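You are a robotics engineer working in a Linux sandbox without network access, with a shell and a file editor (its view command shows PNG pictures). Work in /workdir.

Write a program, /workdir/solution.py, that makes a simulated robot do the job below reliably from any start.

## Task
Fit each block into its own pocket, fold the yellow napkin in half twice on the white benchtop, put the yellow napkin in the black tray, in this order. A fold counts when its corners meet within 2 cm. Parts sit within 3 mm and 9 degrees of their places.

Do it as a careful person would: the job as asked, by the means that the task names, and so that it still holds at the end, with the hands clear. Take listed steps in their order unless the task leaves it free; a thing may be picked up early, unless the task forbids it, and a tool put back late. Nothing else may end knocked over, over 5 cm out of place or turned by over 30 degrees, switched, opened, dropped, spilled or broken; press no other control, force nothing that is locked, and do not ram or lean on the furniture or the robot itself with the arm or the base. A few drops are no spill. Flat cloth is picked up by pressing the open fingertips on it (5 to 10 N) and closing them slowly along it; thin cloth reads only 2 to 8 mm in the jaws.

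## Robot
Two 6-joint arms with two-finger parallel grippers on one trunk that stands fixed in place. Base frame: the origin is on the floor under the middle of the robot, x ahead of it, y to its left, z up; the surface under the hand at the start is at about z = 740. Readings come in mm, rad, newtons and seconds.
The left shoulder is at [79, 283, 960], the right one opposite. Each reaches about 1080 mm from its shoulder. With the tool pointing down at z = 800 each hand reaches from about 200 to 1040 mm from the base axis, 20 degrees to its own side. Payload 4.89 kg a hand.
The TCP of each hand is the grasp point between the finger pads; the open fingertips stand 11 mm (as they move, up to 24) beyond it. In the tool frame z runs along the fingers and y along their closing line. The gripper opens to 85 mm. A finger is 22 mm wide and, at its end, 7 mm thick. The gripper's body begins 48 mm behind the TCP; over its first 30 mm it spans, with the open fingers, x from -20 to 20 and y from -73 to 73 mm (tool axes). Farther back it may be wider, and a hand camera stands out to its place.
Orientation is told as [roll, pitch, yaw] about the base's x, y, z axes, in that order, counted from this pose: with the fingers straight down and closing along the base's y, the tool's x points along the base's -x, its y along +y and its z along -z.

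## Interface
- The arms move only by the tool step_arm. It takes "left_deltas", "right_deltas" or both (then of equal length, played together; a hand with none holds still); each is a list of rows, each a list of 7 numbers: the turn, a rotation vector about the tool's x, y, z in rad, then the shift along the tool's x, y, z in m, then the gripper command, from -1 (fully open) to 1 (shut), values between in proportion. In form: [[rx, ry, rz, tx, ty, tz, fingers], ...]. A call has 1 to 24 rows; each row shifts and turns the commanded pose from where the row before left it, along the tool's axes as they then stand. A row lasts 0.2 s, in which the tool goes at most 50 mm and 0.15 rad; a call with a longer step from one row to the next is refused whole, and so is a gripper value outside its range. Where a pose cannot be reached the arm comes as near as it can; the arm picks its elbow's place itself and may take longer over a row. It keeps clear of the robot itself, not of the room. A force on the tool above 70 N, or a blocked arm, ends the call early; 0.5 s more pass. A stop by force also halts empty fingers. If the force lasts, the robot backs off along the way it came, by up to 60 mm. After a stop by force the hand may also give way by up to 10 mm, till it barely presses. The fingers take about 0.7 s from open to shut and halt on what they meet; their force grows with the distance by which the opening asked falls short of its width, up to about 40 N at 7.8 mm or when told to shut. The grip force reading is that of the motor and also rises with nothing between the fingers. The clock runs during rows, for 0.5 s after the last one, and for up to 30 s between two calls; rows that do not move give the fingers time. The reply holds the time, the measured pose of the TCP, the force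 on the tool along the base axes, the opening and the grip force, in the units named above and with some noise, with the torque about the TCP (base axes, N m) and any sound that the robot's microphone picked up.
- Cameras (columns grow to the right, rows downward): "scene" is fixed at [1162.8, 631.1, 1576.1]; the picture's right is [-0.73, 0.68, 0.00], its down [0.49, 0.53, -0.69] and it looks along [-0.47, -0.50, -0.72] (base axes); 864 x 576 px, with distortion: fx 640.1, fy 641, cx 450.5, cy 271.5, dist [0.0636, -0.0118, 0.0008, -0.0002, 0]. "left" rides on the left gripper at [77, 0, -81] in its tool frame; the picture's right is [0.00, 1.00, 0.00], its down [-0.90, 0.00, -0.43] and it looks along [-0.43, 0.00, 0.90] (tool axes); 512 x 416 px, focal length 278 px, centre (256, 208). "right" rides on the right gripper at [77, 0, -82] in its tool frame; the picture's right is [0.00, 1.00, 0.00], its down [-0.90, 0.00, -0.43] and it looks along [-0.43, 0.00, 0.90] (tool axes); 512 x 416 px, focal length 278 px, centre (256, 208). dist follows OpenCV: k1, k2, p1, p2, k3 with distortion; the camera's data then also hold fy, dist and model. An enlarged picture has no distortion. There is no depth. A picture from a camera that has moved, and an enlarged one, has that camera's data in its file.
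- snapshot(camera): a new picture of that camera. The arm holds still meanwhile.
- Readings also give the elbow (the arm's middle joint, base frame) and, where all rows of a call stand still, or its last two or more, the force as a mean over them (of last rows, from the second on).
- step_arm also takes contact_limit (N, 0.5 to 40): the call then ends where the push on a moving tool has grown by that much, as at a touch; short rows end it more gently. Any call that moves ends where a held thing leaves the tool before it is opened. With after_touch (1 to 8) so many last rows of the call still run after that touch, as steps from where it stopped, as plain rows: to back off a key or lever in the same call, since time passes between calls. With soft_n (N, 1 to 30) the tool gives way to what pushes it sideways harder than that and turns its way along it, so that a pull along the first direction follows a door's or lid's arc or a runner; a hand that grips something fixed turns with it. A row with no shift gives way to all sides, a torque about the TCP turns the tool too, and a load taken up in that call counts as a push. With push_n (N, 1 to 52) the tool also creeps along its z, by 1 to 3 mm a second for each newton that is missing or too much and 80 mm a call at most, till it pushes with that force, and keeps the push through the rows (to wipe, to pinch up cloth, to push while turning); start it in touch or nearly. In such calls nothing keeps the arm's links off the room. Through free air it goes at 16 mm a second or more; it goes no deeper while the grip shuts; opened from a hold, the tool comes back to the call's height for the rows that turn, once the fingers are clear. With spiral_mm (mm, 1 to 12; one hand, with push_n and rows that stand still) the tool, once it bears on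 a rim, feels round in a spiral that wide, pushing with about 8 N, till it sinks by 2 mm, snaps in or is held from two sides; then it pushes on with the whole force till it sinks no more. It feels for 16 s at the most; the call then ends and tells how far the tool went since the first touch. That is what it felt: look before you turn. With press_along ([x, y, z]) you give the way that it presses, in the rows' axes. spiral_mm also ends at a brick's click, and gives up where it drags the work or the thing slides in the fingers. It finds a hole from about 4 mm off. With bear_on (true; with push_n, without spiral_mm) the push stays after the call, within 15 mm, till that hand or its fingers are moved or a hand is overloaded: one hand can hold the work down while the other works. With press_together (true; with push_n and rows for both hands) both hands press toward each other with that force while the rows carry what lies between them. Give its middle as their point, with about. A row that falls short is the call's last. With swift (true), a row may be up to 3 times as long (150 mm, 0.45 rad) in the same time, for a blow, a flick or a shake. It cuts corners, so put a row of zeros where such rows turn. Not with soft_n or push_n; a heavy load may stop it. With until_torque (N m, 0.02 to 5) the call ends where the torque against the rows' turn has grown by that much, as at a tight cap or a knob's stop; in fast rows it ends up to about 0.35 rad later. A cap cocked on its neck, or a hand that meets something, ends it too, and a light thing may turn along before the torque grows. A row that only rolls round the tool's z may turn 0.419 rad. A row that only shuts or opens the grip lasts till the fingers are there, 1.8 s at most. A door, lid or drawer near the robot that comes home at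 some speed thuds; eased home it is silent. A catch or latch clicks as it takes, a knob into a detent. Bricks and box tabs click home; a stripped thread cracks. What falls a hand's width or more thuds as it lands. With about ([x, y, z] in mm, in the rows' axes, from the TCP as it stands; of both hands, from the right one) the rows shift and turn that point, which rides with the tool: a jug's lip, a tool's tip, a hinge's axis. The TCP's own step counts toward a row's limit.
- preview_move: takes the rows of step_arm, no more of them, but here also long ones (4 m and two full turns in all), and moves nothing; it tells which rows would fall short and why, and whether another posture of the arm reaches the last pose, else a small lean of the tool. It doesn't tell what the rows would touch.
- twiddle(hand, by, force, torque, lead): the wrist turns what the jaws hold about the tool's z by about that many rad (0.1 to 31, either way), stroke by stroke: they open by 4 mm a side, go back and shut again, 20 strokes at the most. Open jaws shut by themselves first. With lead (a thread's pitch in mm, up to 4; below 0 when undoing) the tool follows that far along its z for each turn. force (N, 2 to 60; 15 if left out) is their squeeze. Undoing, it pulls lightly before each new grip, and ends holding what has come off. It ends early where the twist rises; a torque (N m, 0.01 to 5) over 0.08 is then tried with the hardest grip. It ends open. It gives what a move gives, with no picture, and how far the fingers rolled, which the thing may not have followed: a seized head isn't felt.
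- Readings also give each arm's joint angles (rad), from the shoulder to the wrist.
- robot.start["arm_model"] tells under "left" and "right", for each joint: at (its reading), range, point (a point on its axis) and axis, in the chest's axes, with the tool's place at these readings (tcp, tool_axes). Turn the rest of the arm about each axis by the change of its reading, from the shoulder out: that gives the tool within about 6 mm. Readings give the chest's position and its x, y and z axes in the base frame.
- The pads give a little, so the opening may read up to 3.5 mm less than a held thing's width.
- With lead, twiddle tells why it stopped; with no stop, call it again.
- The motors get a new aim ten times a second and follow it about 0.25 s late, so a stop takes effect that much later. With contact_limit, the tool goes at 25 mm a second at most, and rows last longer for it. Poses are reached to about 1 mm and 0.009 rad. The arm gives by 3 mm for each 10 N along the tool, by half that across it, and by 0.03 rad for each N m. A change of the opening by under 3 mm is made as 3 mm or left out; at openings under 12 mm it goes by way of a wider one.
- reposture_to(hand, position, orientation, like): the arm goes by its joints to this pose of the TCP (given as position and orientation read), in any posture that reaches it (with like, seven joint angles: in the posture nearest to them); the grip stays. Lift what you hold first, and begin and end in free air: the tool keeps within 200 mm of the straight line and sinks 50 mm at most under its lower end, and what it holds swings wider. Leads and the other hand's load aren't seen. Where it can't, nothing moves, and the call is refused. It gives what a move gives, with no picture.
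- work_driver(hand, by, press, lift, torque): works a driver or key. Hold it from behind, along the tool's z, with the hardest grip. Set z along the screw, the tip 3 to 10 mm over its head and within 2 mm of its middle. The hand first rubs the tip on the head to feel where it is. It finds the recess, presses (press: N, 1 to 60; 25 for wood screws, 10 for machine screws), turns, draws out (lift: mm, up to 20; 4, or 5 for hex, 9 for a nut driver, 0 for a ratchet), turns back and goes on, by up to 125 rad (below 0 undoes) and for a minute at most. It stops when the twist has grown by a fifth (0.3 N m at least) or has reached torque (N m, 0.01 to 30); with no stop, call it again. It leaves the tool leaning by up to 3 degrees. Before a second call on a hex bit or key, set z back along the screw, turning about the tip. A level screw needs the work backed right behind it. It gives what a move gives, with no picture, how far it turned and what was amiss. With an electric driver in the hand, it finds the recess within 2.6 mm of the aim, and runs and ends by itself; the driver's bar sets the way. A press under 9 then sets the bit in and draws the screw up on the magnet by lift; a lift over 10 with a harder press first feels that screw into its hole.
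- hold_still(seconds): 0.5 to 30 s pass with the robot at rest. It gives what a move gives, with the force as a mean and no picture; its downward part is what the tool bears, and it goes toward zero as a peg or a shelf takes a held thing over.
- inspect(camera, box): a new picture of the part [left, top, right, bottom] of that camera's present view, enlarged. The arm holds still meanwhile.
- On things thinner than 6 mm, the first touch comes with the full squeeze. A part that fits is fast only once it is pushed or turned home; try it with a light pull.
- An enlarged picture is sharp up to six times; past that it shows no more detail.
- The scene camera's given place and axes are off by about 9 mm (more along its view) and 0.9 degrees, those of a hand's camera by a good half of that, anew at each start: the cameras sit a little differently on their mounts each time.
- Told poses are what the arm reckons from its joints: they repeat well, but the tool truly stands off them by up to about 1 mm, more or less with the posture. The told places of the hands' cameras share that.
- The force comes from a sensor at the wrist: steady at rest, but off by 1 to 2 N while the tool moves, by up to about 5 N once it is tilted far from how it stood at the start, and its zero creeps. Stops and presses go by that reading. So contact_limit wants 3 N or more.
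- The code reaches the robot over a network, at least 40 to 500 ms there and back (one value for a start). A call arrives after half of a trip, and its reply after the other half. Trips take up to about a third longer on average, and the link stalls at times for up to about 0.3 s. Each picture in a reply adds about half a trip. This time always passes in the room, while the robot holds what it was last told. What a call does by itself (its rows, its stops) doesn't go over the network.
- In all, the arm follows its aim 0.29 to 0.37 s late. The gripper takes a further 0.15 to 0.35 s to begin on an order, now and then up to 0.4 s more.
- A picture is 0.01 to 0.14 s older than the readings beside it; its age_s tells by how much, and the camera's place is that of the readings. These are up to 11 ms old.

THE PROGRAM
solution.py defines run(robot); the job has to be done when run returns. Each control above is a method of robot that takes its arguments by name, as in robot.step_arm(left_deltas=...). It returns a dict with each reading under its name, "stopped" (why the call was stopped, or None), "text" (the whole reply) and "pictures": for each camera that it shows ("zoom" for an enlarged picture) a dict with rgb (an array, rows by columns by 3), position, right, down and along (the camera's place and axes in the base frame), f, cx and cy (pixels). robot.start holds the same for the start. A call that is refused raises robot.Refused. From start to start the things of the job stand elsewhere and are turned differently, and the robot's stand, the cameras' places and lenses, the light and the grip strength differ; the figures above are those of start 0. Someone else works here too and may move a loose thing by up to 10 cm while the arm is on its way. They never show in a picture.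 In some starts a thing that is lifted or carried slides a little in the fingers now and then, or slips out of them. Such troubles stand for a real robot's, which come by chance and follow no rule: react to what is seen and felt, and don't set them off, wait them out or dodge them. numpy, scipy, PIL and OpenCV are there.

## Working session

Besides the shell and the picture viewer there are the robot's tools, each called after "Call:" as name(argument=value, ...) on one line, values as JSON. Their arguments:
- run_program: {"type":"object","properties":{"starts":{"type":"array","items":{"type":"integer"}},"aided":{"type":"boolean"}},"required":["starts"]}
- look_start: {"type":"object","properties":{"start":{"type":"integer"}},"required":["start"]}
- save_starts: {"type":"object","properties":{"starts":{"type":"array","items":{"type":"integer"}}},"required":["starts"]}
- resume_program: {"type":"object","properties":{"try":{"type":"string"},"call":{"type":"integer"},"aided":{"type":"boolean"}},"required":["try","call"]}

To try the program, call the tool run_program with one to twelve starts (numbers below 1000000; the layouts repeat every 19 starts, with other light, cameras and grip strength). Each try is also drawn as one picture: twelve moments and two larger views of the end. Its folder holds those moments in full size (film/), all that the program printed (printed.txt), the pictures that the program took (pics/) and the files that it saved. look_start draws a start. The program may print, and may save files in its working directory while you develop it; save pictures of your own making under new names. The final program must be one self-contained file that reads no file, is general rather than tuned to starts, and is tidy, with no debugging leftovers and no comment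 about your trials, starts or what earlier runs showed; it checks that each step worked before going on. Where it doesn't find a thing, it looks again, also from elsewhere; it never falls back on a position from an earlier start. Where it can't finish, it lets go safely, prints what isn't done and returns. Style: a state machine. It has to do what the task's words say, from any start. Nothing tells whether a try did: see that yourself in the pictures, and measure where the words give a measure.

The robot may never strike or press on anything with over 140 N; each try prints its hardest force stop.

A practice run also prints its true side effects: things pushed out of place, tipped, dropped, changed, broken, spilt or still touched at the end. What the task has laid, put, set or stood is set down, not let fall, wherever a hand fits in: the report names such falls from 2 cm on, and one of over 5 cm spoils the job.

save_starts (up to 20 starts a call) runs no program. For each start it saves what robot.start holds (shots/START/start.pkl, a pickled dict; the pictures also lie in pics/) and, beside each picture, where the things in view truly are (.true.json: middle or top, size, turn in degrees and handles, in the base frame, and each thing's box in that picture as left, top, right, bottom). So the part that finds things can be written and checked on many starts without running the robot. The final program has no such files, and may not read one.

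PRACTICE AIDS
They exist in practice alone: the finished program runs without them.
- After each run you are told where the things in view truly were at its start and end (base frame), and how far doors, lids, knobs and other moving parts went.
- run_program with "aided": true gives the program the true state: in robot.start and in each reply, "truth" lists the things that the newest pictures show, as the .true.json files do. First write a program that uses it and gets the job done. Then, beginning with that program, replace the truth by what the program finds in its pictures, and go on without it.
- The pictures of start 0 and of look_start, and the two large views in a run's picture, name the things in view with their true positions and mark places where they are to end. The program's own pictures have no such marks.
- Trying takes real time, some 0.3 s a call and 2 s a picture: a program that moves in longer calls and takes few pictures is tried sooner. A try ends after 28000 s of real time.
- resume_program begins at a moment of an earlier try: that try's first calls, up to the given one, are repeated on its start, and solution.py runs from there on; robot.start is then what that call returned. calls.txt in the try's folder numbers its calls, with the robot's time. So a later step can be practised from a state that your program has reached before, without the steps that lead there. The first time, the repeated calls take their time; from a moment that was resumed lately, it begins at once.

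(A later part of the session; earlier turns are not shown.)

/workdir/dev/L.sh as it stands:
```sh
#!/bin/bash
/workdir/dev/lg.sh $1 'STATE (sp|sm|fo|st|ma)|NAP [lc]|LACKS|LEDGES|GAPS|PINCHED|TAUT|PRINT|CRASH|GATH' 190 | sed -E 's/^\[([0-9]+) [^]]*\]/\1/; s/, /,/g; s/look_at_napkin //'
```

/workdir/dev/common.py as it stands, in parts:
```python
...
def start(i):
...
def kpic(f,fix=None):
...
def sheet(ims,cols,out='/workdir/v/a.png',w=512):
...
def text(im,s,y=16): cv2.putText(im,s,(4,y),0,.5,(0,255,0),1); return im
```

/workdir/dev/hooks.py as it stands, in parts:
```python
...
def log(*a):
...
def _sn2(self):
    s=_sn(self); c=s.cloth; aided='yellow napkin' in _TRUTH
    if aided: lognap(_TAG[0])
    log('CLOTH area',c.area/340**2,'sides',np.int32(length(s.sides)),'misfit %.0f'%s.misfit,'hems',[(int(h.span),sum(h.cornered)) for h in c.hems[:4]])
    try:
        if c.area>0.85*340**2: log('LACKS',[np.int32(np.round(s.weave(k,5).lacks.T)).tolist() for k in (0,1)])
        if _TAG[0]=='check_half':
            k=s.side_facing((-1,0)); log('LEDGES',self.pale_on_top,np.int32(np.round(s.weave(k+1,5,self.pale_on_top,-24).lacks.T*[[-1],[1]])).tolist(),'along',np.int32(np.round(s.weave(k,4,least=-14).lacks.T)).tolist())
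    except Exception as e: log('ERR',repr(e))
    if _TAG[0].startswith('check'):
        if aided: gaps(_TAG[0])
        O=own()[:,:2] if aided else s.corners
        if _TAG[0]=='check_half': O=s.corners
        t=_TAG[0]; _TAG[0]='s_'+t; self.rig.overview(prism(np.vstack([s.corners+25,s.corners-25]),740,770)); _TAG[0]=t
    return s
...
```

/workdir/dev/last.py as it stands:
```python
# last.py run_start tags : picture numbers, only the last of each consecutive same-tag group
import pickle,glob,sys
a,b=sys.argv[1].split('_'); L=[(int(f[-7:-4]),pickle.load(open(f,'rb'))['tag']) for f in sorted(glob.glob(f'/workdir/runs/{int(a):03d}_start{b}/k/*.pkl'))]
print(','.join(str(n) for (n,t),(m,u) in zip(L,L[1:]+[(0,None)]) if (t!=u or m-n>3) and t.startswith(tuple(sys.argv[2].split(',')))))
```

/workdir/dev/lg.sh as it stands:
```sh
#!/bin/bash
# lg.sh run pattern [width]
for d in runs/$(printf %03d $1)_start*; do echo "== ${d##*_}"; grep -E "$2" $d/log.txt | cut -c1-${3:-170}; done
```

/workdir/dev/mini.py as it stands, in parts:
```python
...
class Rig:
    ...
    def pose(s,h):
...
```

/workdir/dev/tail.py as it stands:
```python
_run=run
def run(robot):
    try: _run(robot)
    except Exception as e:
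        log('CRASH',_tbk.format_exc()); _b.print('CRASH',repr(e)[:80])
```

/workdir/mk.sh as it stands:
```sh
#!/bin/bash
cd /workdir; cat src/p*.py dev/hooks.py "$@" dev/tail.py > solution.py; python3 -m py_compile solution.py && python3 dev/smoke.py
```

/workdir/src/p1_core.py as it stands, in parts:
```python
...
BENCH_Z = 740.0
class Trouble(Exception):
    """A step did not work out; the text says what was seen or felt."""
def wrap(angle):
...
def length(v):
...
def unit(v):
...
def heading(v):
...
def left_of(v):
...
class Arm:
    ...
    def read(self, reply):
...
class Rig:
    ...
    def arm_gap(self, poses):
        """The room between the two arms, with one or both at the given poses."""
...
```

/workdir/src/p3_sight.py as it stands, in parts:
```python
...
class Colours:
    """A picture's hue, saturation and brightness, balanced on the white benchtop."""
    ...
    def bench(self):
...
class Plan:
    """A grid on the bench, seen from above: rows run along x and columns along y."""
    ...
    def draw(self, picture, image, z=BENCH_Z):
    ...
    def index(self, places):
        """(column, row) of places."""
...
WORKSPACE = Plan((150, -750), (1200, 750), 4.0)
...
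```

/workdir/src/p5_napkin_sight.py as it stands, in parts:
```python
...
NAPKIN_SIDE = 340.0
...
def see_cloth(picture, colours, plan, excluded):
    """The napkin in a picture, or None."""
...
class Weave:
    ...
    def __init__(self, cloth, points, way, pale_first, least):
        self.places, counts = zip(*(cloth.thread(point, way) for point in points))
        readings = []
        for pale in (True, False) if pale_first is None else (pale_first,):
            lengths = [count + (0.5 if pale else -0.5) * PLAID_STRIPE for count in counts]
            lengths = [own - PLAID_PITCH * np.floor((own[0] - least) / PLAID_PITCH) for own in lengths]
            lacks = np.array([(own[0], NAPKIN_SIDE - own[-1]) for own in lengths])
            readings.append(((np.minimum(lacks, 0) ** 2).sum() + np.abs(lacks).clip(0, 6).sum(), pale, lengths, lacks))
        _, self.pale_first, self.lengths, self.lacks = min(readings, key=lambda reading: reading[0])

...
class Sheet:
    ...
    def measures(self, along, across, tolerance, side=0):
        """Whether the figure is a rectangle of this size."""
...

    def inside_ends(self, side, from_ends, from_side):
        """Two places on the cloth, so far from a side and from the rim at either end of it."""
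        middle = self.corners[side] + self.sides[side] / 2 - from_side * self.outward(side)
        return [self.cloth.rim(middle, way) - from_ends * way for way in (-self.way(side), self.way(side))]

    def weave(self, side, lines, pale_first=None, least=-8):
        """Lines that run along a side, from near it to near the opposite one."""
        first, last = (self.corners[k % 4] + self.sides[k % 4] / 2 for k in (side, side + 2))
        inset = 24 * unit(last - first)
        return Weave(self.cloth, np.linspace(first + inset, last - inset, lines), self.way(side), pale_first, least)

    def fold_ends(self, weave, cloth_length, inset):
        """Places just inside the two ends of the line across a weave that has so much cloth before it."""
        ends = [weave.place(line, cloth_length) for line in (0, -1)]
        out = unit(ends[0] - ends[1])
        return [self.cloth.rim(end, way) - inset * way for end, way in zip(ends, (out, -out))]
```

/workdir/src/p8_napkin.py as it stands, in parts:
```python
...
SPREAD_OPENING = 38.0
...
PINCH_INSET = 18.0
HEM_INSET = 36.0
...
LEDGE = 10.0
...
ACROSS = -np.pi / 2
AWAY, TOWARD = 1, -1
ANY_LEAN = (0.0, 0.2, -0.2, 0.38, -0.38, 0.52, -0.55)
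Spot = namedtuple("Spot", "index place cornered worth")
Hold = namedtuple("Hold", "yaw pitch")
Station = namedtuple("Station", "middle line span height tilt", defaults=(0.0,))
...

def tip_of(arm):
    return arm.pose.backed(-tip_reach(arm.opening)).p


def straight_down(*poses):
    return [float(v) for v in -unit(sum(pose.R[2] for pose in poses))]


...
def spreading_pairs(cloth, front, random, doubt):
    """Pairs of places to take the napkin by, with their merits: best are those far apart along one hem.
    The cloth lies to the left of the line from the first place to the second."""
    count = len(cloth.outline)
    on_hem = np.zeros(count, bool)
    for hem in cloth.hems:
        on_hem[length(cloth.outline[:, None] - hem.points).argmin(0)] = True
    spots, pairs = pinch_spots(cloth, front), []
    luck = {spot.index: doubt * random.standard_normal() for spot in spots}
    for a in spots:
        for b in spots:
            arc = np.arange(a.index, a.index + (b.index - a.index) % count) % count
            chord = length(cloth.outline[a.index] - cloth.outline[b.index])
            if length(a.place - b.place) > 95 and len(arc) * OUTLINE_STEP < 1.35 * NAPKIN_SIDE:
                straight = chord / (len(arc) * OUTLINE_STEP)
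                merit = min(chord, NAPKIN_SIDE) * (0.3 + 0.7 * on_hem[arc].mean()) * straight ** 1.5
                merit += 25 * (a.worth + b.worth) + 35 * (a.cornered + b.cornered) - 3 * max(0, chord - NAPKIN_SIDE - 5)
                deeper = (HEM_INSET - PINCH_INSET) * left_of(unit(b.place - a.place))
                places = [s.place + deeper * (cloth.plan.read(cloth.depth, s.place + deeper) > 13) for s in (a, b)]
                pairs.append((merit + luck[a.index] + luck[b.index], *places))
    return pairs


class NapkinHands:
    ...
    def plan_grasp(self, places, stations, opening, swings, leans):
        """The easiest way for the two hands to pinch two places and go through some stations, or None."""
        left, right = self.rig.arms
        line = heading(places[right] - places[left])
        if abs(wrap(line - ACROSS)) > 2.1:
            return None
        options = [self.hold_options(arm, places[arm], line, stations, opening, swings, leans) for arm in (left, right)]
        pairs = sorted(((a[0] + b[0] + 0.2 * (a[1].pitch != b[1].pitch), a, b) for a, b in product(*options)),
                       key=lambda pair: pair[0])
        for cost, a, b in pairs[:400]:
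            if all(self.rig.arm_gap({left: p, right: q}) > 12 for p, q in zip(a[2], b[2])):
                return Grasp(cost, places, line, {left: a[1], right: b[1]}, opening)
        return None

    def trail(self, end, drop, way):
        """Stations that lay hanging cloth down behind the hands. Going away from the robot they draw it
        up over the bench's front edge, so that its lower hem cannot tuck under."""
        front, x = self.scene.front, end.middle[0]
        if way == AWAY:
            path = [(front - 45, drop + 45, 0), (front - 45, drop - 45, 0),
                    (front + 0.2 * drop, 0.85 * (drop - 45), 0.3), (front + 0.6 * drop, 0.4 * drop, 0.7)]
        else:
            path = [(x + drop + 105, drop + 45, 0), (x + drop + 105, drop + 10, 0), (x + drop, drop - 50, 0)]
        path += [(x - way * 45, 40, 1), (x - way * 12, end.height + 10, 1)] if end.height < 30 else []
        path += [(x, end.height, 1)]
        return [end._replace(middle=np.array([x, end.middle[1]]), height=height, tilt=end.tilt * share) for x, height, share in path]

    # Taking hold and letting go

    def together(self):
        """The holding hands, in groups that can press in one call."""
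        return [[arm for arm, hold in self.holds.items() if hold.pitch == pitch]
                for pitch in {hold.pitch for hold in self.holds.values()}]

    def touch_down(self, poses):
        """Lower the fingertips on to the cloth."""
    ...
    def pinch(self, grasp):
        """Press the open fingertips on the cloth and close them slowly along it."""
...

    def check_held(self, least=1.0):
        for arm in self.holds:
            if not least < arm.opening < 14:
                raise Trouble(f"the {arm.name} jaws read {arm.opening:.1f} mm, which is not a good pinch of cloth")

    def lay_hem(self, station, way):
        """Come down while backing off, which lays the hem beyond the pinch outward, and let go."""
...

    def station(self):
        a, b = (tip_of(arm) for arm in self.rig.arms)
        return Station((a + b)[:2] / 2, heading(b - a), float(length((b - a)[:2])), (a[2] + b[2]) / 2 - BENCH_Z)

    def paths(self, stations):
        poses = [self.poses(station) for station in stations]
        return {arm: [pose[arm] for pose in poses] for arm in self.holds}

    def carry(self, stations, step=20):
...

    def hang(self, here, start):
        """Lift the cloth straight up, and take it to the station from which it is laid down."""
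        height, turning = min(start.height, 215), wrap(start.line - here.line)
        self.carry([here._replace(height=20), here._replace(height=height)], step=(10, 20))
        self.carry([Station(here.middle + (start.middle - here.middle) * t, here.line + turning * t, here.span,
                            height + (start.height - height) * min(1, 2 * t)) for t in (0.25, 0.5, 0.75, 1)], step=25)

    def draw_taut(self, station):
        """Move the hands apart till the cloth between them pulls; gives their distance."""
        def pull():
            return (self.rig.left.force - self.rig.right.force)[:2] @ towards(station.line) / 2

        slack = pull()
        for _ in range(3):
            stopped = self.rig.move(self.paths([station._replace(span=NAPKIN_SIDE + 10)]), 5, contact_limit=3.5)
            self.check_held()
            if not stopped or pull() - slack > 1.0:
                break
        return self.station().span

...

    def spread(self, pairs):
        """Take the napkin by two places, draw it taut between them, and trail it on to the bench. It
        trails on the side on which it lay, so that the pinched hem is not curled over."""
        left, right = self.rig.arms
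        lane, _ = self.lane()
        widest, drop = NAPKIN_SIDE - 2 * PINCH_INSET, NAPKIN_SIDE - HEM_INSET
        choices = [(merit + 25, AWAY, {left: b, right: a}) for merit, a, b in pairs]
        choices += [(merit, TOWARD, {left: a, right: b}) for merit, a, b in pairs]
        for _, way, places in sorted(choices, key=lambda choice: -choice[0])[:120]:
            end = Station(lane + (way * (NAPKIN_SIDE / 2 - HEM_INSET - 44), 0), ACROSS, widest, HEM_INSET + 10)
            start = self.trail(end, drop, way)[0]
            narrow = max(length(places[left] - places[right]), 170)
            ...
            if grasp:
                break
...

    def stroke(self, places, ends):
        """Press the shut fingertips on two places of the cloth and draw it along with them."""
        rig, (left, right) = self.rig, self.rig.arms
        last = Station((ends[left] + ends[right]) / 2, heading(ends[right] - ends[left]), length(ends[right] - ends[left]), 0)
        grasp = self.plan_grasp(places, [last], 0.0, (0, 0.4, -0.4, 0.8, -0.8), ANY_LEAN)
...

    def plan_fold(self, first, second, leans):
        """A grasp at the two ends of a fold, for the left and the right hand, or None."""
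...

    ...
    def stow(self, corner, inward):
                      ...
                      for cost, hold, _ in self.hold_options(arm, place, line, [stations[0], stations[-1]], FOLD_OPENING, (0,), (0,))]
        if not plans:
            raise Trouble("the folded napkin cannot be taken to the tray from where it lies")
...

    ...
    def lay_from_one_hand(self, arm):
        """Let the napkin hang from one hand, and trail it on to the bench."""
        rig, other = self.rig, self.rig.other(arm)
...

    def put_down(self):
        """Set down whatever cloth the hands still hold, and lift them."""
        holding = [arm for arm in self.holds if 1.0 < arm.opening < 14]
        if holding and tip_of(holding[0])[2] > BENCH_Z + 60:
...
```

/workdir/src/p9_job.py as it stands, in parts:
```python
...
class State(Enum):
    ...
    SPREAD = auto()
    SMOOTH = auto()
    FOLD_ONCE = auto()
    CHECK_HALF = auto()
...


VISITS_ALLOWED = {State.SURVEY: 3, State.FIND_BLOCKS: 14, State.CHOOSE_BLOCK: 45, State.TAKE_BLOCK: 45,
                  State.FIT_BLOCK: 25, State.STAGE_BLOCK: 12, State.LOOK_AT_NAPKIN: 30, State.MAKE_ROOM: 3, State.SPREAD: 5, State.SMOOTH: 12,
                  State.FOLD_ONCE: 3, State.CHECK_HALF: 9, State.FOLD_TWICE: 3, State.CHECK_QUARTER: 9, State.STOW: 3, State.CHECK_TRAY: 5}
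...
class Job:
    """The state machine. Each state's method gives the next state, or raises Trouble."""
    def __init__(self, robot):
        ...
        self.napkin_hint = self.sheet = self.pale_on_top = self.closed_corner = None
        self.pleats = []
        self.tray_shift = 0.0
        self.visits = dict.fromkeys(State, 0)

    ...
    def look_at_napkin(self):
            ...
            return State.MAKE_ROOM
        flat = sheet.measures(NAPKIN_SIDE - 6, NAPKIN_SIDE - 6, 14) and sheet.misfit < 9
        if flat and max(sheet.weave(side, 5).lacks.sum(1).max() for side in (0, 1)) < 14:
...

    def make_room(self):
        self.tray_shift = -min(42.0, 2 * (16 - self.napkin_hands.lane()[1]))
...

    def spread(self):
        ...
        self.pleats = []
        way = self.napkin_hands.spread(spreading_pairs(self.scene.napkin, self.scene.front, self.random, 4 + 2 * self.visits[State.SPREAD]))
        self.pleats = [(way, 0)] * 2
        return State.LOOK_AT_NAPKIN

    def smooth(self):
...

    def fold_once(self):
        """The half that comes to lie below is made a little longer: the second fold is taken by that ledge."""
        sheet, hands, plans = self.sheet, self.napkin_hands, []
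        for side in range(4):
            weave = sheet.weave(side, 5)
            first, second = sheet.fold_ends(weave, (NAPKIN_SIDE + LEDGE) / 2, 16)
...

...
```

View /workdir/v/a.png

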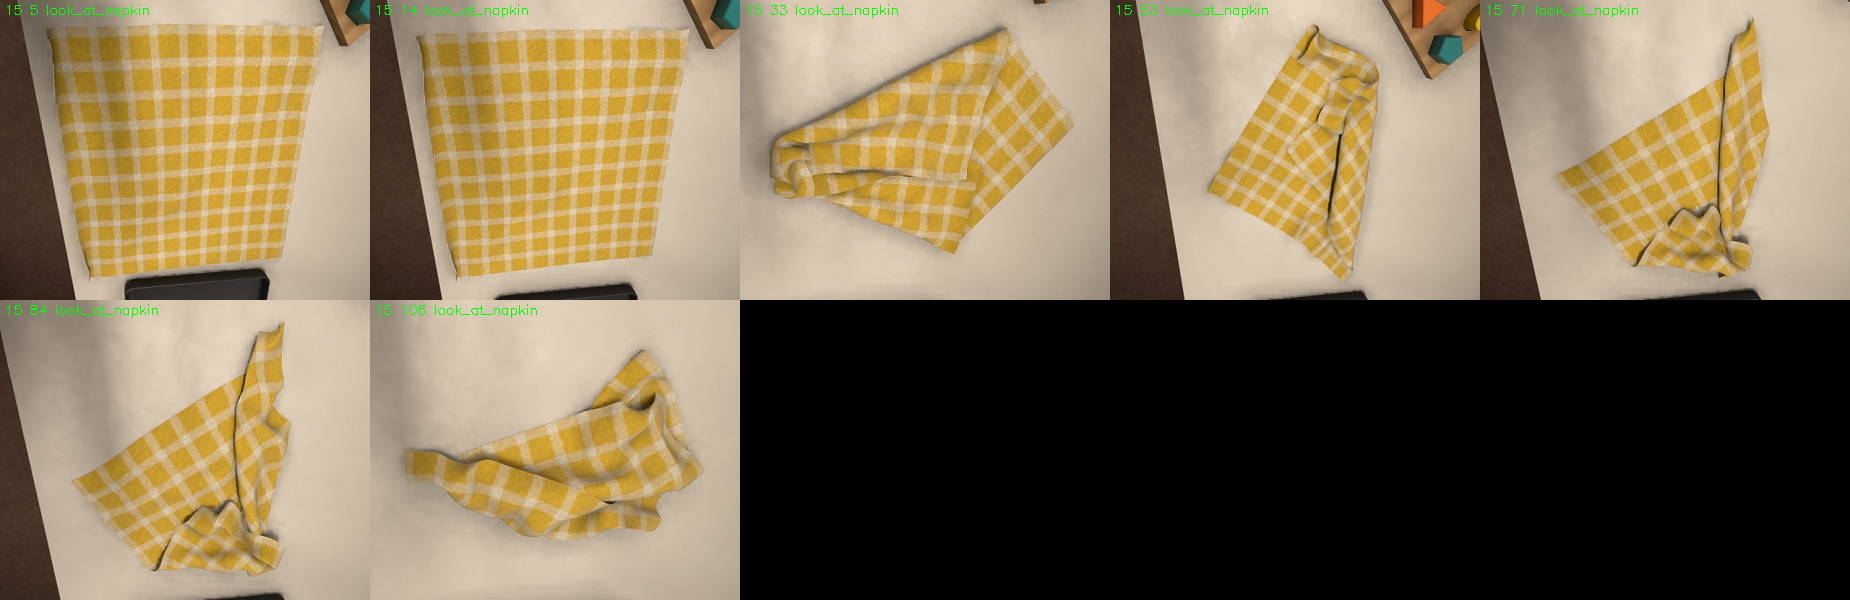

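```bash
cd /workdir && grep -E '^\[(14|33|53|71|84|8[5-9]|9[01]) ' runs/025_start15/log.txt | grep -E 'PINCH |step_arm' | cut -c1-420; cat > dev/pv.py <<'EOF'
# pv.py cols w run_start[,..] [tags]: plan views of the napkin with hems, true corners and the pinch places chosen next
exec(open('dev/common.py').read())
import re,ast
cols,w=int(sys.argv[1]),int(sys.argv[2]); ims=[]
for r in sys.argv[3].split(','):
    a,b=r.split('_'); d=f'runs/{int(a):03d}_start{b}'; L=open(d+'/log.txt').read().split('\n')
    nums=[int(l[1:].split()[0]) for l in L if ' CLOTH ' in l]
    for n in nums:
        if len(sys.argv)>4 and str(n) not in sys.argv[4].split(','): continue
        p,k=kpic(f'{d}/k/{n:03d}.pkl'); C=Colours(p,k['tint'])
        c0=see_cloth(p,C,WORKSPACE,np.zeros(p.hand.shape,bool))
        if c0 is None: continue
        plan=Plan(c0.middle-215,c0.middle+215,1.25); c=see_cloth(p,C,plan,np.zeros(p.hand.shape,bool))
        im=np.ascontiguousarray(np.dstack([plan.draw(p,np.float32(p.rgb[...,i]),742) for i in range(3)])); im=np.uint8(np.clip(im*230/max(40,np.percentile(im,99)),0,255))
        px=lambda q: tuple(int(v) for v in (np.array(q[:2])-plan.low)[::-1]/plan.cell)
        for h in c.hems: cv2.polylines(im,[np.int32([px(q) for q in h.points])],False,(0,160,255),2)
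        for q in k['T'].get('yellow napkin',{}).get('own_corners',[]): cv2.circle(im,px(q),3,(255,0,0),-1)
        for l in L:
            if l.startswith(f'[{n} ') and 'PINCH line' in l:
                for m in re.finditer(r"\('([lr])', (\[[^\]]*\])",l): cv2.circle(im,px(ast.literal_eval(m[2])),9,(0,0,255) if m[1]=='l' else (255,0,255),2)
        im=np.ascontiguousarray(im[::-1,::-1]); st=[l.split()[3] for l in L if l.startswith(f'[{n} ') and 'STATE' in l]
        text(im,f'{b} {n} {" ".join(st)}'); ims.append(im)
sheet(ims,cols,w=w)
EOF
python3 dev/pv.py 5 360 25_15 14,33,53,71,84
```

```text
[14 518s/25] PINCH line 0.00 cost 0.64 ('l', [881.0, -42.0], [0.4, -0.2], 'corner at 40') ('r', [881.0, -333.0], [3.14, -0.0], 'corner at 40')
[33 583s/174] PINCH line 1.60 cost 1.10 ('l', [759.0, -167.0], [0.0, -0.38], 'corner at 75') ('r', [1005.0, -159.0], [6.68, -0.38], 'corner at 25')
[53 637s/288] PINCH line 2.08 cost 1.07 ('l', [653.0, -185.0], [-0.4, -0.38], 'corner at 26') ('r', [857.0, -70.0], [6.28, 0.0], 'corner at 113')
[71 699s/417] PINCH line 2.10 cost 1.07 ('l', [651.0, -237.0], [-0.4, -0.38], 'corner at 45') ('r', [839.0, -128.0], [6.28, 0.0], 'corner at 72')
[84 740s/480] PINCH line 2.10 cost 1.07 ('l', [647.0, -242.0], [-0.4, -0.38], 'corner at 45') ('r', [802.0, -152.0], [6.28, 0.0], 'corner at 98')
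[85 747s/484]   step_arm 18  l p[638.6, -242.6, 835.2] a[0.124, -0.38, 0.002] f[-1.4, 1.5, 0.1] w38.5 r p[801.6, -151.8, 830.4] a[0.529, 0.004, -0.004] f[0.6, -0.4, 0.0] w38.1
[86 748s/485]   step_arm 2  l p[638.9, -243.0, 798.6] a[0.124, -0.382, 0.0] f[-0.6, 1.0, -0.2] w38.5 r p[801.9, -152.3, 796.4] a[0.529, 0.002, -0.004] f[0.3, -0.3, 0.0] w38.1
[87 751s/487]   step_arm 9 {'contact_limit': 4} l p[638.3, -243.2, 766.4] a[0.124, -0.38, 0.002] f[-0.1, 1.4, 1.2] w38.9 stopped in row 9 (left hand): the force on the tool changed by as much as was asked; the commanded pose now lies on the row's line, as far along as the tool got
[88 759s/511]   step_arm 7 {'push_n': 7.0, 'press_along': [0.3709204694129827, -0.0, 0.9286646355765102]} l p[638.9, -243.3, 767.4] a[0.128, -0.384, -0.005] f[-1.0, 2.4, 7.1] w1.9
[89 762s/517]   step_arm 9 {'contact_limit': 4} r p[802.0, -151.9, 765.3] a[0.529, 0.002, -0.004] f[-0.3, -0.6, 2.0] w38.1 stopped in row 9 (right hand): the force on the tool changed by as much as was asked; the commanded pose now lies on the row's line, as far along as the tool got
[90 769s/541]   step_arm 7 {'push_n': 7.0, 'press_along': [-0.0, -0.0, 1.0]} r p[801.8, -151.8, 766.4] a[0.529, -0.005, -0.003] f[-0.4, -0.2, 6.9] w1.9
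[91 772s/551]   step_arm 12  l p[643.0, -240.9, 929.8] a[0.131, -0.382, 0.0] f[-1.1, 1.6, -0.6] w1.9 r p[798.5, -155.1, 935.7] a[0.529, 0.002, 0.007] f[0.0, -0.5, -0.7] w1.9 left hand out of reach, approached as far as the arm can: row 10 (row 10: the arm would meet the other arm; short by 12.0 mm and 0.0 rad)
```

View /workdir/v/a.png

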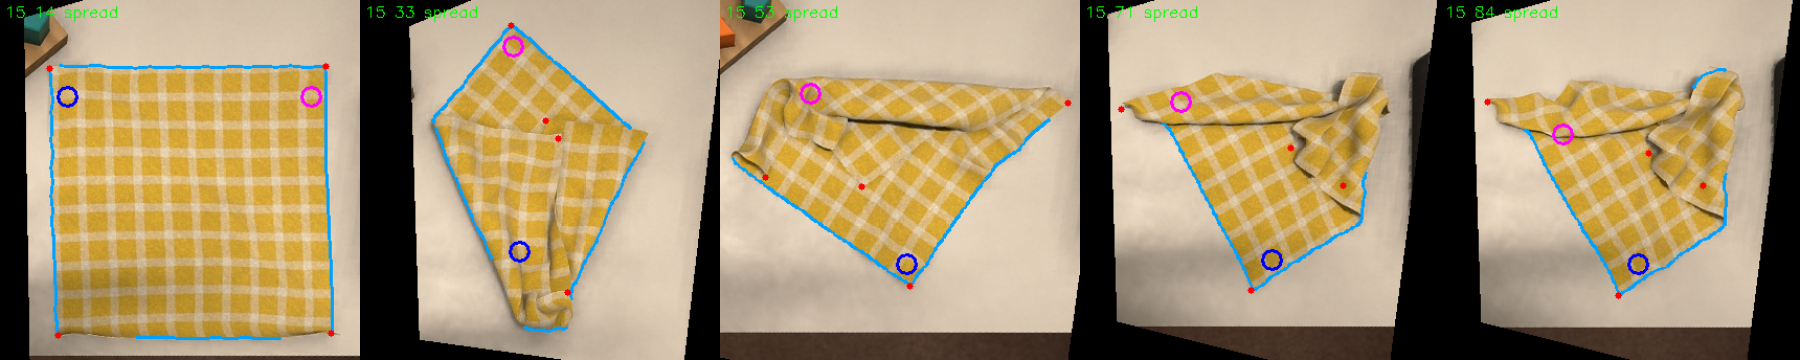

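```bash
cd /workdir && cat > dev/ed.py <<'EOF'
class Ed:
    def __init__(s,f): s.f='/workdir/src/'+[n for n in __import__('os').listdir('/workdir/src') if n.startswith(f)][0]; s.s=open(s.f).read()
    def rep(s,a,b):
        assert s.s.count(a)==1,(s.s.count(a),a); s.s=s.s.replace(a,b); return s
    def span(s,a,b,new):
        assert s.s.count(a)==1,(s.s.count(a),a); i=s.s.index(a); j=s.s.index(b,i+1) if b else len(s.s); s.s=s.s[:i]+new+s.s[j:]; return s
    def save(s): open(s.f,'w').write(s.s)
EOF
python3 - <<'EOF'
exec(open('dev/ed.py').read())
e=Ed('p8')
e.rep("def check_held(self, least=1.0):","def check_held(self, least=0.2):").rep("if 1.0 < arm.opening < 14]","if 0.2 < arm.opening < 14]")
e.rep('''    The cloth lies to the left of the line from the first place to the second."""''','''    The cloth lies to the left of the line from the first place to the second."""''')
e.span("                deeper = (HEM_INSET","    return pairs",'''                whole = chord > 0.85 * NAPKIN_SIDE and straight > 0.9 and on_hem[arc].mean() > 0.5
                pairs.append(Pair(merit + luck[a.index] + luck[b.index], a.place, b.place, whole))
''')
e.rep('Hold = namedtuple','Pair = namedtuple("Pair", "merit first second whole")\nHold = namedtuple')
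e.rep('''def tip_of(arm):''','''def station_at(left, right, height=0.0):
    return Station((left + right)[:2] / 2, heading(right - left), float(length((right - left)[:2])), height)


def lift_to(here, start):
    """Stations that lift cloth straight up and take it to the one from which it is laid down."""
    height, turning = min(start.height, 215), wrap(start.line - here.line)
    return [Station(here.middle + (start.middle - here.middle) * t, here.line + turning * t, here.span,
                    height + (start.height - height) * min(1, 2 * t)) for t in (0, 0.25, 0.5, 0.75, 1)]


def tip_of(arm):''')
e.rep('''        if abs(wrap(line - ACROSS)) > 2.1:
            return None
''','''        if abs(wrap(line - ACROSS)) > 2.0:
            return None
        if stations[0].height > 100:
            stations = lift_to(station_at(places[left], places[right]), stations[0])[:3] + stations
''')
e.rep("if all(self.rig.arm_gap({left: p, right: q}) > 12 for","if all(self.rig.arm_gap({left: p, right: q}) > 14 for")
e.span("    def trail(self","    # Taking hold",'''    def trail(self, end, drop, way, run_up=105):
        """Stations that lay hanging cloth down behind the hands. Going away from the robot they draw it
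        up over the bench's front edge, so that its lower hem cannot tuck under; coming toward the robot
        they have a run-up for that."""
        front, x = self.scene.front, end.middle[0]
        if way == AWAY:
            path = [(front - 45, drop + 45, 0), (front - 45, drop - 45, 0),
                    (front + 0.2 * drop, 0.85 * (drop - 45), 0.3), (front + 0.6 * drop, 0.4 * drop, 0.7)]
        else:
            path = [(x + drop + run_up - 50, drop + 45, 0), (x + drop + run_up - 50, drop + 10, 0), (x + drop - 60, drop - 60, 0)]
        path += [(x - way * 45, 40, 1), (x - way * 12, end.height + 10, 1)] if end.height < 30 else []
        path += [(x, end.height, 1)]
        return [end._replace(middle=np.array([x, end.middle[1]]), height=height, tilt=end.tilt * share) for x, height, share in path]

''')
e.span("    def station(self):","    def paths",'''    def station(self):
        a, b = (tip_of(arm) for arm in self.rig.arms)
        return station_at(a, b, (a[2] + b[2]) / 2 - BENCH_Z)

''')
e.span("    def hang(self","    def draw_taut",'''    def hang(self, here, start):
        stations = lift_to(here, start)
        self.carry([here._replace(height=20), stations[0]], step=(10, 20))
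        self.carry(stations[1:], step=25)

''')
e.span("    def spread(self","    def stroke",'''    def plan_spread(self, pairs):
        """The best grasp for spreading, its stations, and the way in which they trail the cloth. A whole
        hem should trail on the side on which the napkin lay, or else it ends up curled over."""
        left, right = self.rig.arms
        lane, _ = self.lane()
        choices = []
        for pair, way, kept in product(pairs, (AWAY, TOWARD), (True, False)):
            ends = np.array([pair.first, pair.second])
            inset = HEM_INSET if pair.whole and kept else PINCH_INSET
            ends += (inset - PINCH_INSET) * left_of(unit(pair.second - pair.first))
            places = dict(zip((right, left) if (way == AWAY) == kept else (left, right), ends))
            merit = pair.merit + 20 * (way == AWAY) + kept * (60 if pair.whole else 10)
            choices += [(merit - cost, places, inset, way, run_up) for cost, run_up in ((0, 105), (25, 40))[:1 + (way == TOWARD)]]
        for _, places, inset, way, run_up in sorted(choices, key=lambda choice: -choice[0])[:300]:
            end = Station(lane + (way * (NAPKIN_SIDE / 2 - inset - 44), 0), ACROSS, NAPKIN_SIDE - 2 * PINCH_INSET, inset + 10)
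            stations = self.trail(end, NAPKIN_SIDE - inset, way, run_up)
            narrow = max(length(places[left] - places[right]), 170)
            checked = [stations[0]._replace(span=narrow), stations[0], end._replace(span=narrow), end._replace(height=5)]
            grasp = self.plan_grasp(places, checked, SPREAD_OPENING, (0, 0.4, -0.4, 0.8, -0.8), ANY_LEAN)
            if grasp:
                return grasp, stations, way
        raise Trouble("no two places of the napkin can be pinched")

    def spread(self, pairs):
        """Take the napkin by two places, draw it taut between them, and trail it on to the bench; gives
        the way in which it was trailed."""
        grasp, stations, way = self.plan_spread(pairs)
        self.pinch(grasp)
        here = self.station()
        over_bench = stations[0]._replace(middle=np.maximum(stations[0].middle, (self.scene.front + 90, -np.inf)))
        self.hang(here._replace(span=here.span - 10), over_bench)
        span = min(self.draw_taut(over_bench) - 8, stations[0].span + 4)
        stations = [station._replace(span=span) for station in stations]
        self.carry(stations)
        self.lay_hem(stations[-1], way)
        return way

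''')
e.rep("last = Station((ends[left] + ends[right]) / 2, heading(ends[right] - ends[left]), length(ends[right] - ends[left]), 0)","last = station_at(ends[left], ends[right])")
e.save()
EOF
./mk.sh dev/resume.py
```

```text
smoke ok
```

Call:
resume_program(try="009_start15", call=267, aided=true)

```text
start 15: the program ran to its end; ended at 930 s after 182 calls; force stops 0; side effects: none; picture: runs/026_start15/film.png
truly, at the start (base frame, mm): block board middle [955.0, 77.0, 750.0], turned 40.0 degrees; square block middle [925.0, 253.0, 761.0], turned 166.0 degrees; round block middle [708.0, 32.0, 761.0], turned -103.0 degrees; hexagonal block middle [652.0, -49.0, 761.0], turned -45.0 degrees; triangular block middle [817.0, 362.0, 761.0], turned 133.0 degrees; oblong block middle [677.0, 112.0, 761.0], turned -30.0 degrees; half-round block middle [810.0, 13.0, 761.0], turned -86.0 degrees; pentagonal block middle [741.0, 303.0, 761.0], turned 18.0 degrees; oval block middle [792.0, 108.0, 761.0], turned -159.0 degrees; trapezoid block middle [647.0, 395.0, 761.0], turned -75.0 degrees; yellow napkin middle [818.0, -199.0, 760.0], its own corners [[808.0, -108.0, 741.0], [742.0, -179.0, 741.0], [819.0, -292.0, 741.0], [905.0, -139.0, 741.0]], 27% lying open; white benchtop top [925.0, -150.0, 740.0], turned -90.0 degrees; kit tray top [770.0, -485.0, 744.0], turned -90.0 degrees; black tray middle [770.0, -485.0, 755.0], turned -90.0 degrees
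truly, at the end (base frame, mm): block board middle [955.0, 77.0, 750.0], turned 40.0 degrees; square block middle [877.0, 84.0, 768.0], turned 129.0 degrees; round block middle [919.0, 119.0, 768.0], turned -95.0 degrees; hexagonal block middle [962.0, 155.0, 768.0], turned -21.0 degrees; triangular block middle [910.0, 37.0, 768.0], turned 160.0 degrees; oblong block middle [955.0, 77.0, 768.0], turned 39.0 degrees; half-round block middle [997.0, 114.0, 768.0], turned 40.0 degrees; pentagonal block middle [948.0, 0.0, 768.0], turned -33.0 degrees; oval block middle [990.0, 34.0, 768.0], turned -141.0 degrees; trapezoid block middle [1034.0, 69.0, 768.0], turned 40.0 degrees; yellow napkin middle [789.0, -213.0, 742.0], its own corners [[919.0, -370.0, 745.0], [940.0, -76.0, 741.0], [616.0, -64.0, 746.0], [651.0, -392.0, 741.0]], 84% lying open; white benchtop top [925.0, -150.0, 740.0], turned -90.0 degrees; kit tray top [771.0, -521.0, 744.0], turned -90.0 degrees
```

```bash
cd /workdir && dev/L.sh 26 | tail -n +7;  python3 dev/pv.py 6 310 26_15
```

```text
14 STATE spread 
20 PINCHED [1.1,3.0]
23 TAUT 302.15
34 NAP [[851,-68,748],[584,-49,750],[579,-385,752],[864,-370,741]] open 0.81 top 765.0
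34 STATE smooth 
45 NAP [[912,-70,741],[617,-39,750],[598,-375,753],[926,-369,741]] open 0.87 top 770.0
45 STATE smooth 
56 NAP [[953,-62,741],[653,-29,750],[619,-364,753],[948,-372,741]] open 0.89 top 773.0
56 LACKS [[[5,3,3,2,5],[6,29,46,36,31]],[[5,0,1,1,1],[334,2,2,1,1]]]
56 STATE spread 
60 PINCHED [3.7,1.9]
64 TAUT 316.78
75 NAP [[927,-42,748],[669,-67,741],[673,-388,745],[943,-378,741]] open 0.79 top 762.0
75 STATE smooth 
86 NAP [[834,3,748],[584,-68,741],[600,-390,749],[922,-322,741]] open 0.87 top 765.0
86 STATE spread 
90 PINCHED [1.9,1.5]
93 TAUT 304.73
102 NAP [[849,-55,754],[583,-64,748],[598,-397,749],[871,-360,741]] open 0.8 top 757.0
102 STATE smooth 
111 NAP [[926,-54,752],[658,-64,748],[673,-396,749],[953,-358,741]] open 0.8 top 756.0
111 STATE smooth 
111 PRINT SMOOTH: the hem cannot be reached for smoothing
115 NAP [[926,-54,752],[658,-64,748],[673,-396,749],[953,-358,741]] open 0.8 top 756.0
115 STATE spread 
119 PINCHED [3.3,3.3]
123 TAUT 308.86
134 NAP [[948,-51,746],[661,-71,741],[668,-381,752],[941,-385,741]] open 0.82 top 769.0
134 STATE smooth 
145 NAP [[907,-30,745],[597,-70,741],[597,-381,749],[927,-363,741]] open 0.93 top 762.0
145 LACKS [[[-1,2,1,-1,0],[2,1,1,1,2]],[[2,7,21,26,26],[4,4,1,5,5]]]
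145 STATE spread 
151 PINCHED [1.9,2.2]
156 TAUT 289.25
167 NAP [[850,-372,745],[871,-69,745],[578,-39,746],[581,-369,741]] open 0.8 top 761.0
167 STATE smooth 
178 NAP [[919,-370,745],[940,-76,741],[616,-64,746],[651,-392,741]] open 0.84 top 760.0
178 PRINT GIVE_UP 9
```

View /workdir/v/a.png

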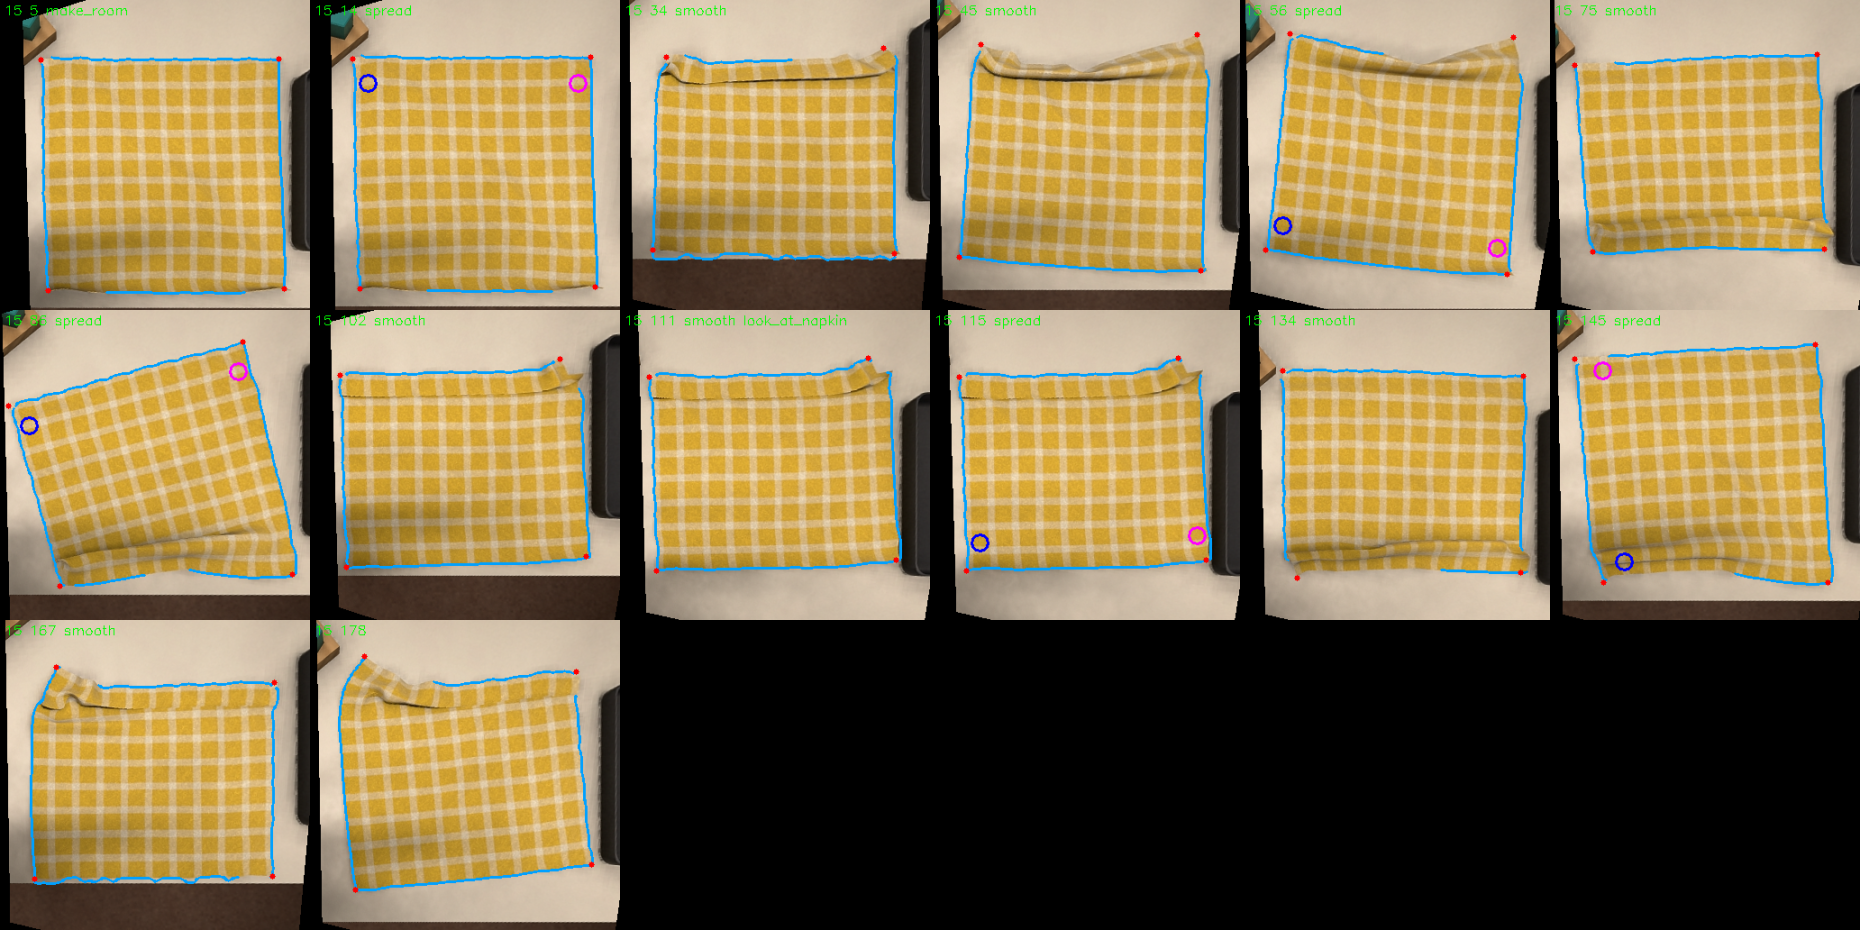

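```bash
cd /workdir; python3 - <<'EOF'
exec(open('dev/ed.py').read())
e=Ed('p8')
e.span("    def stroke","    def plan_fold","")
e.rep("lane + (way * (NAPKIN_SIDE / 2 - inset - 44), 0)","lane + (way * (NAPKIN_SIDE / 2 - inset - 9) - 9, 0)")
e.rep("""                return grasp, stations, way
""","""                return grasp, stations, way
""")
e.rep('''and trail it on to the bench; gives
        the way in which it was trailed."""''','''and trail it on to the bench."""''')
e.rep("""        self.lay_hem(stations[-1], way)
        return way
""","""        self.lay_hem(stations[-1], way)
""")
e.rep('''def straight_down(*poses):
    return [float(v) for v in -unit(sum(pose.R[2] for pose in poses))]''','''def straight_down(pose):
    return [float(v) for v in -pose.R[2]]''')
e.save()
e=Ed('p5')
e.span("    def inside_ends","    def weave","")
e.rep("readings.append(((np.minimum(lacks, 0) ** 2).sum() + np.abs(lacks).clip(0, 6).sum(), pale, lengths, lacks))",
      "readings.append((np.abs(lacks[:, 0] - 1).sum(), pale, lengths, lacks))")
e.rep("    def fold_ends",'''    def open_from(self, side):
        """The weave along a side if the napkin lies smooth from the hem at that side's start to beyond
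        its middle, and no more than a pleat's worth is missing at the far end; else None."""
        if not self.measures(NAPKIN_SIDE - 40, NAPKIN_SIDE - 6, (50, 22), side):
            return None
        along, across = self.weave(side, 5), self.weave(side - 1, 7).lacks[:5]
        smooth = np.abs(along.lacks[:, 0]).max() < 12 and np.abs(np.median(along.lacks[:, 0])) < 6
        return along if smooth and np.abs(across).max() < 12 and along.lacks[:, 1].max() < 95 else None

    def fold_ends''')
e.save()
e=Ed('p9')
e.rep("    SMOOTH = auto()\n","").rep(" State.SMOOTH: 12,","").rep("\n        self.pleats = []\n        self.tray","\n        self.tray")
e.span("        flat = sheet.measures","    def make_room",'''        return State.FOLD_ONCE if any(sheet.open_from(side) for side in range(4)) else State.SPREAD

''')
e.span("        self.pleats = []","    def fold_once",'''        self.napkin_hands.spread(spreading_pairs(self.scene.napkin, self.scene.front, self.random, 4 + 2 * self.visits[State.SPREAD]))
        return State.LOOK_AT_NAPKIN

''')
e.span("        for side in range(4):\n            weave","        if not plans:",'''        for side, on_top in product(range(4), (True, False)):
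            weave = sheet.open_from(side)
            if weave:
                ends = sheet.fold_ends(weave, (NAPKIN_SIDE + (-LEDGE if on_top else LEDGE)) / 2, 16)
                grasp = hands.plan_fold(*(ends[::-1] if on_top else ends), (0.0, 0.2, 0.38))
                if grasp:
                    cost = grasp.cost + 0.2 * abs(wrap(grasp.line - ACROSS)) + 0.05 * weave.lacks[:, int(not on_top)].max()
                    plans.append((cost, grasp, weave.pale_first == on_top))
''')
e.save()
s=open('dev/hooks.py').read().replace("if c.area>0.85*340**2: log('LACKS',[np.int32(np.round(s.weave(k,5).lacks.T)).tolist() for k in (0,1)])","if c.area>0.7*340**2: log('LACKS',[np.int32(np.round(s.weave(k,5).lacks[:,0])).tolist() for k in range(4)],[bool(s.open_from(k)) for k in range(4)])")
open('dev/hooks.py','w').write(s)
EOF
cat > dev/x3.py <<'EOF'
_la=Job.look_at_napkin
def _la2(self):
    r=_la(self)
    return State.SPREAD if r is State.FOLD_ONCE and not self.visits[State.SPREAD] else r
Job.look_at_napkin=_la2
EOF
./mk.sh dev/resume.py dev/x3.py
```

```text
smoke ok
```

Call:
resume_program(try="009_start15", call=267, aided=true)

```text
start 15: the program ran to its end; ended at 913 s after 161 calls; force stops 0; side effects: none; picture: runs/027_start15/film.png
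truly, at the start (base frame, mm): block board middle [955.0, 77.0, 750.0], turned 40.0 degrees; square block middle [925.0, 253.0, 761.0], turned 166.0 degrees; round block middle [708.0, 32.0, 761.0], turned -103.0 degrees; hexagonal block middle [652.0, -49.0, 761.0], turned -45.0 degrees; triangular block middle [817.0, 362.0, 761.0], turned 133.0 degrees; oblong block middle [677.0, 112.0, 761.0], turned -30.0 degrees; half-round block middle [810.0, 13.0, 761.0], turned -86.0 degrees; pentagonal block middle [741.0, 303.0, 761.0], turned 18.0 degrees; oval block middle [792.0, 108.0, 761.0], turned -159.0 degrees; trapezoid block middle [647.0, 395.0, 761.0], turned -75.0 degrees; yellow napkin middle [818.0, -199.0, 760.0], its own corners [[808.0, -108.0, 741.0], [742.0, -179.0, 741.0], [819.0, -292.0, 741.0], [905.0, -139.0, 741.0]], 27% lying open; white benchtop top [925.0, -150.0, 740.0], turned -90.0 degrees; kit tray top [770.0, -485.0, 744.0], turned -90.0 degrees; black tray middle [770.0, -485.0, 755.0], turned -90.0 degrees
truly, at the end (base frame, mm): block board middle [955.0, 77.0, 750.0], turned 40.0 degrees; square block middle [877.0, 84.0, 768.0], turned 129.0 degrees; round block middle [919.0, 119.0, 768.0], turned -95.0 degrees; hexagonal block middle [962.0, 155.0, 768.0], turned -21.0 degrees; triangular block middle [910.0, 37.0, 768.0], turned 160.0 degrees; oblong block middle [955.0, 77.0, 768.0], turned 39.0 degrees; half-round block middle [997.0, 114.0, 768.0], turned 40.0 degrees; pentagonal block middle [948.0, 0.0, 768.0], turned -33.0 degrees; oval block middle [990.0, 34.0, 768.0], turned -141.0 degrees; trapezoid block middle [1034.0, 69.0, 768.0], turned 40.0 degrees; yellow napkin middle [870.0, -188.0, 750.0], its own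 corners [[846.0, -28.0, 753.0], [856.0, -34.0, 750.0], [790.0, -333.0, 747.0], [758.0, -274.0, 749.0]], 33% lying open; white benchtop top [925.0, -150.0, 740.0], turned -90.0 degrees; kit tray top [771.0, -520.0, 744.0], turned -90.0 degrees
```

```bash
cd /workdir && dev/L.sh 27 | tail -n +7;  python3 dev/pv.py 6 310 27_15
```

```text
14 STATE spread 
20 PINCHED [1.5,1.9]
23 TAUT 303.89
34 NAP [[872,-55,743],[604,-44,750],[602,-377,751],[884,-365,741]] open 0.83 top 766.0
34 LACKS [[2,0,0,0,6],[4,3,2,1,4],[3,0,0,0,1],[19,21,13,9,9]] [False,True,False,False]
34 STATE fold_once 
40 PINCHED [1.9,2.2]
55 NAP check_half [[592,-51,741],[627,-41,750],[608,-376,751],[608,-386,741]] open 0.52 top 757.0
55 LEDGES False [[-2,8,14,22,0],[171,180,184,186,155]] along [[4,1,-1,-6],[-5,-3,-1,2]]
55 GAPS check_half [37,325,335,335,345,14] MAX 346
56 STATE fold_twice 
62 PINCHED [3.3,3.0]
75 NAP check_quarter [[627,-133,750],[616,-158,741],[609,-153,750],[590,-166,741]] open 0.28 top 763.0
75 GAPS check_quarter [28,26,50,12,27,24] MAX 50
76 STATE spread 
80 PINCHED [4.8,1.9]
83 TAUT 144.9
95 NAP [[671,-92,741],[688,-154,741],[755,-281,747],[777,-303,758]] open 0.36 top 774.0
95 STATE spread 
99 PINCHED [2.2,3.3]
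102 TAUT 348.68
113 NAP [[877,-38,750],[857,-80,742],[774,-353,742],[788,-337,741]] open 0.28 top 776.0
113 STATE spread 
120 PINCHED [4.4,3.0]
123 TAUT 310.38
135 NAP [[840,-3,741],[840,-33,749],[774,-281,749],[809,-286,743]] open 0.23 top 782.0
135 STATE spread 
142 PINCHED [4.1,1.9]
145 TAUT 333.72
157 NAP [[846,-28,753],[856,-34,750],[790,-333,747],[758,-274,749]] open 0.33 top 776.0
157 PRINT GIVE_UP 9
```

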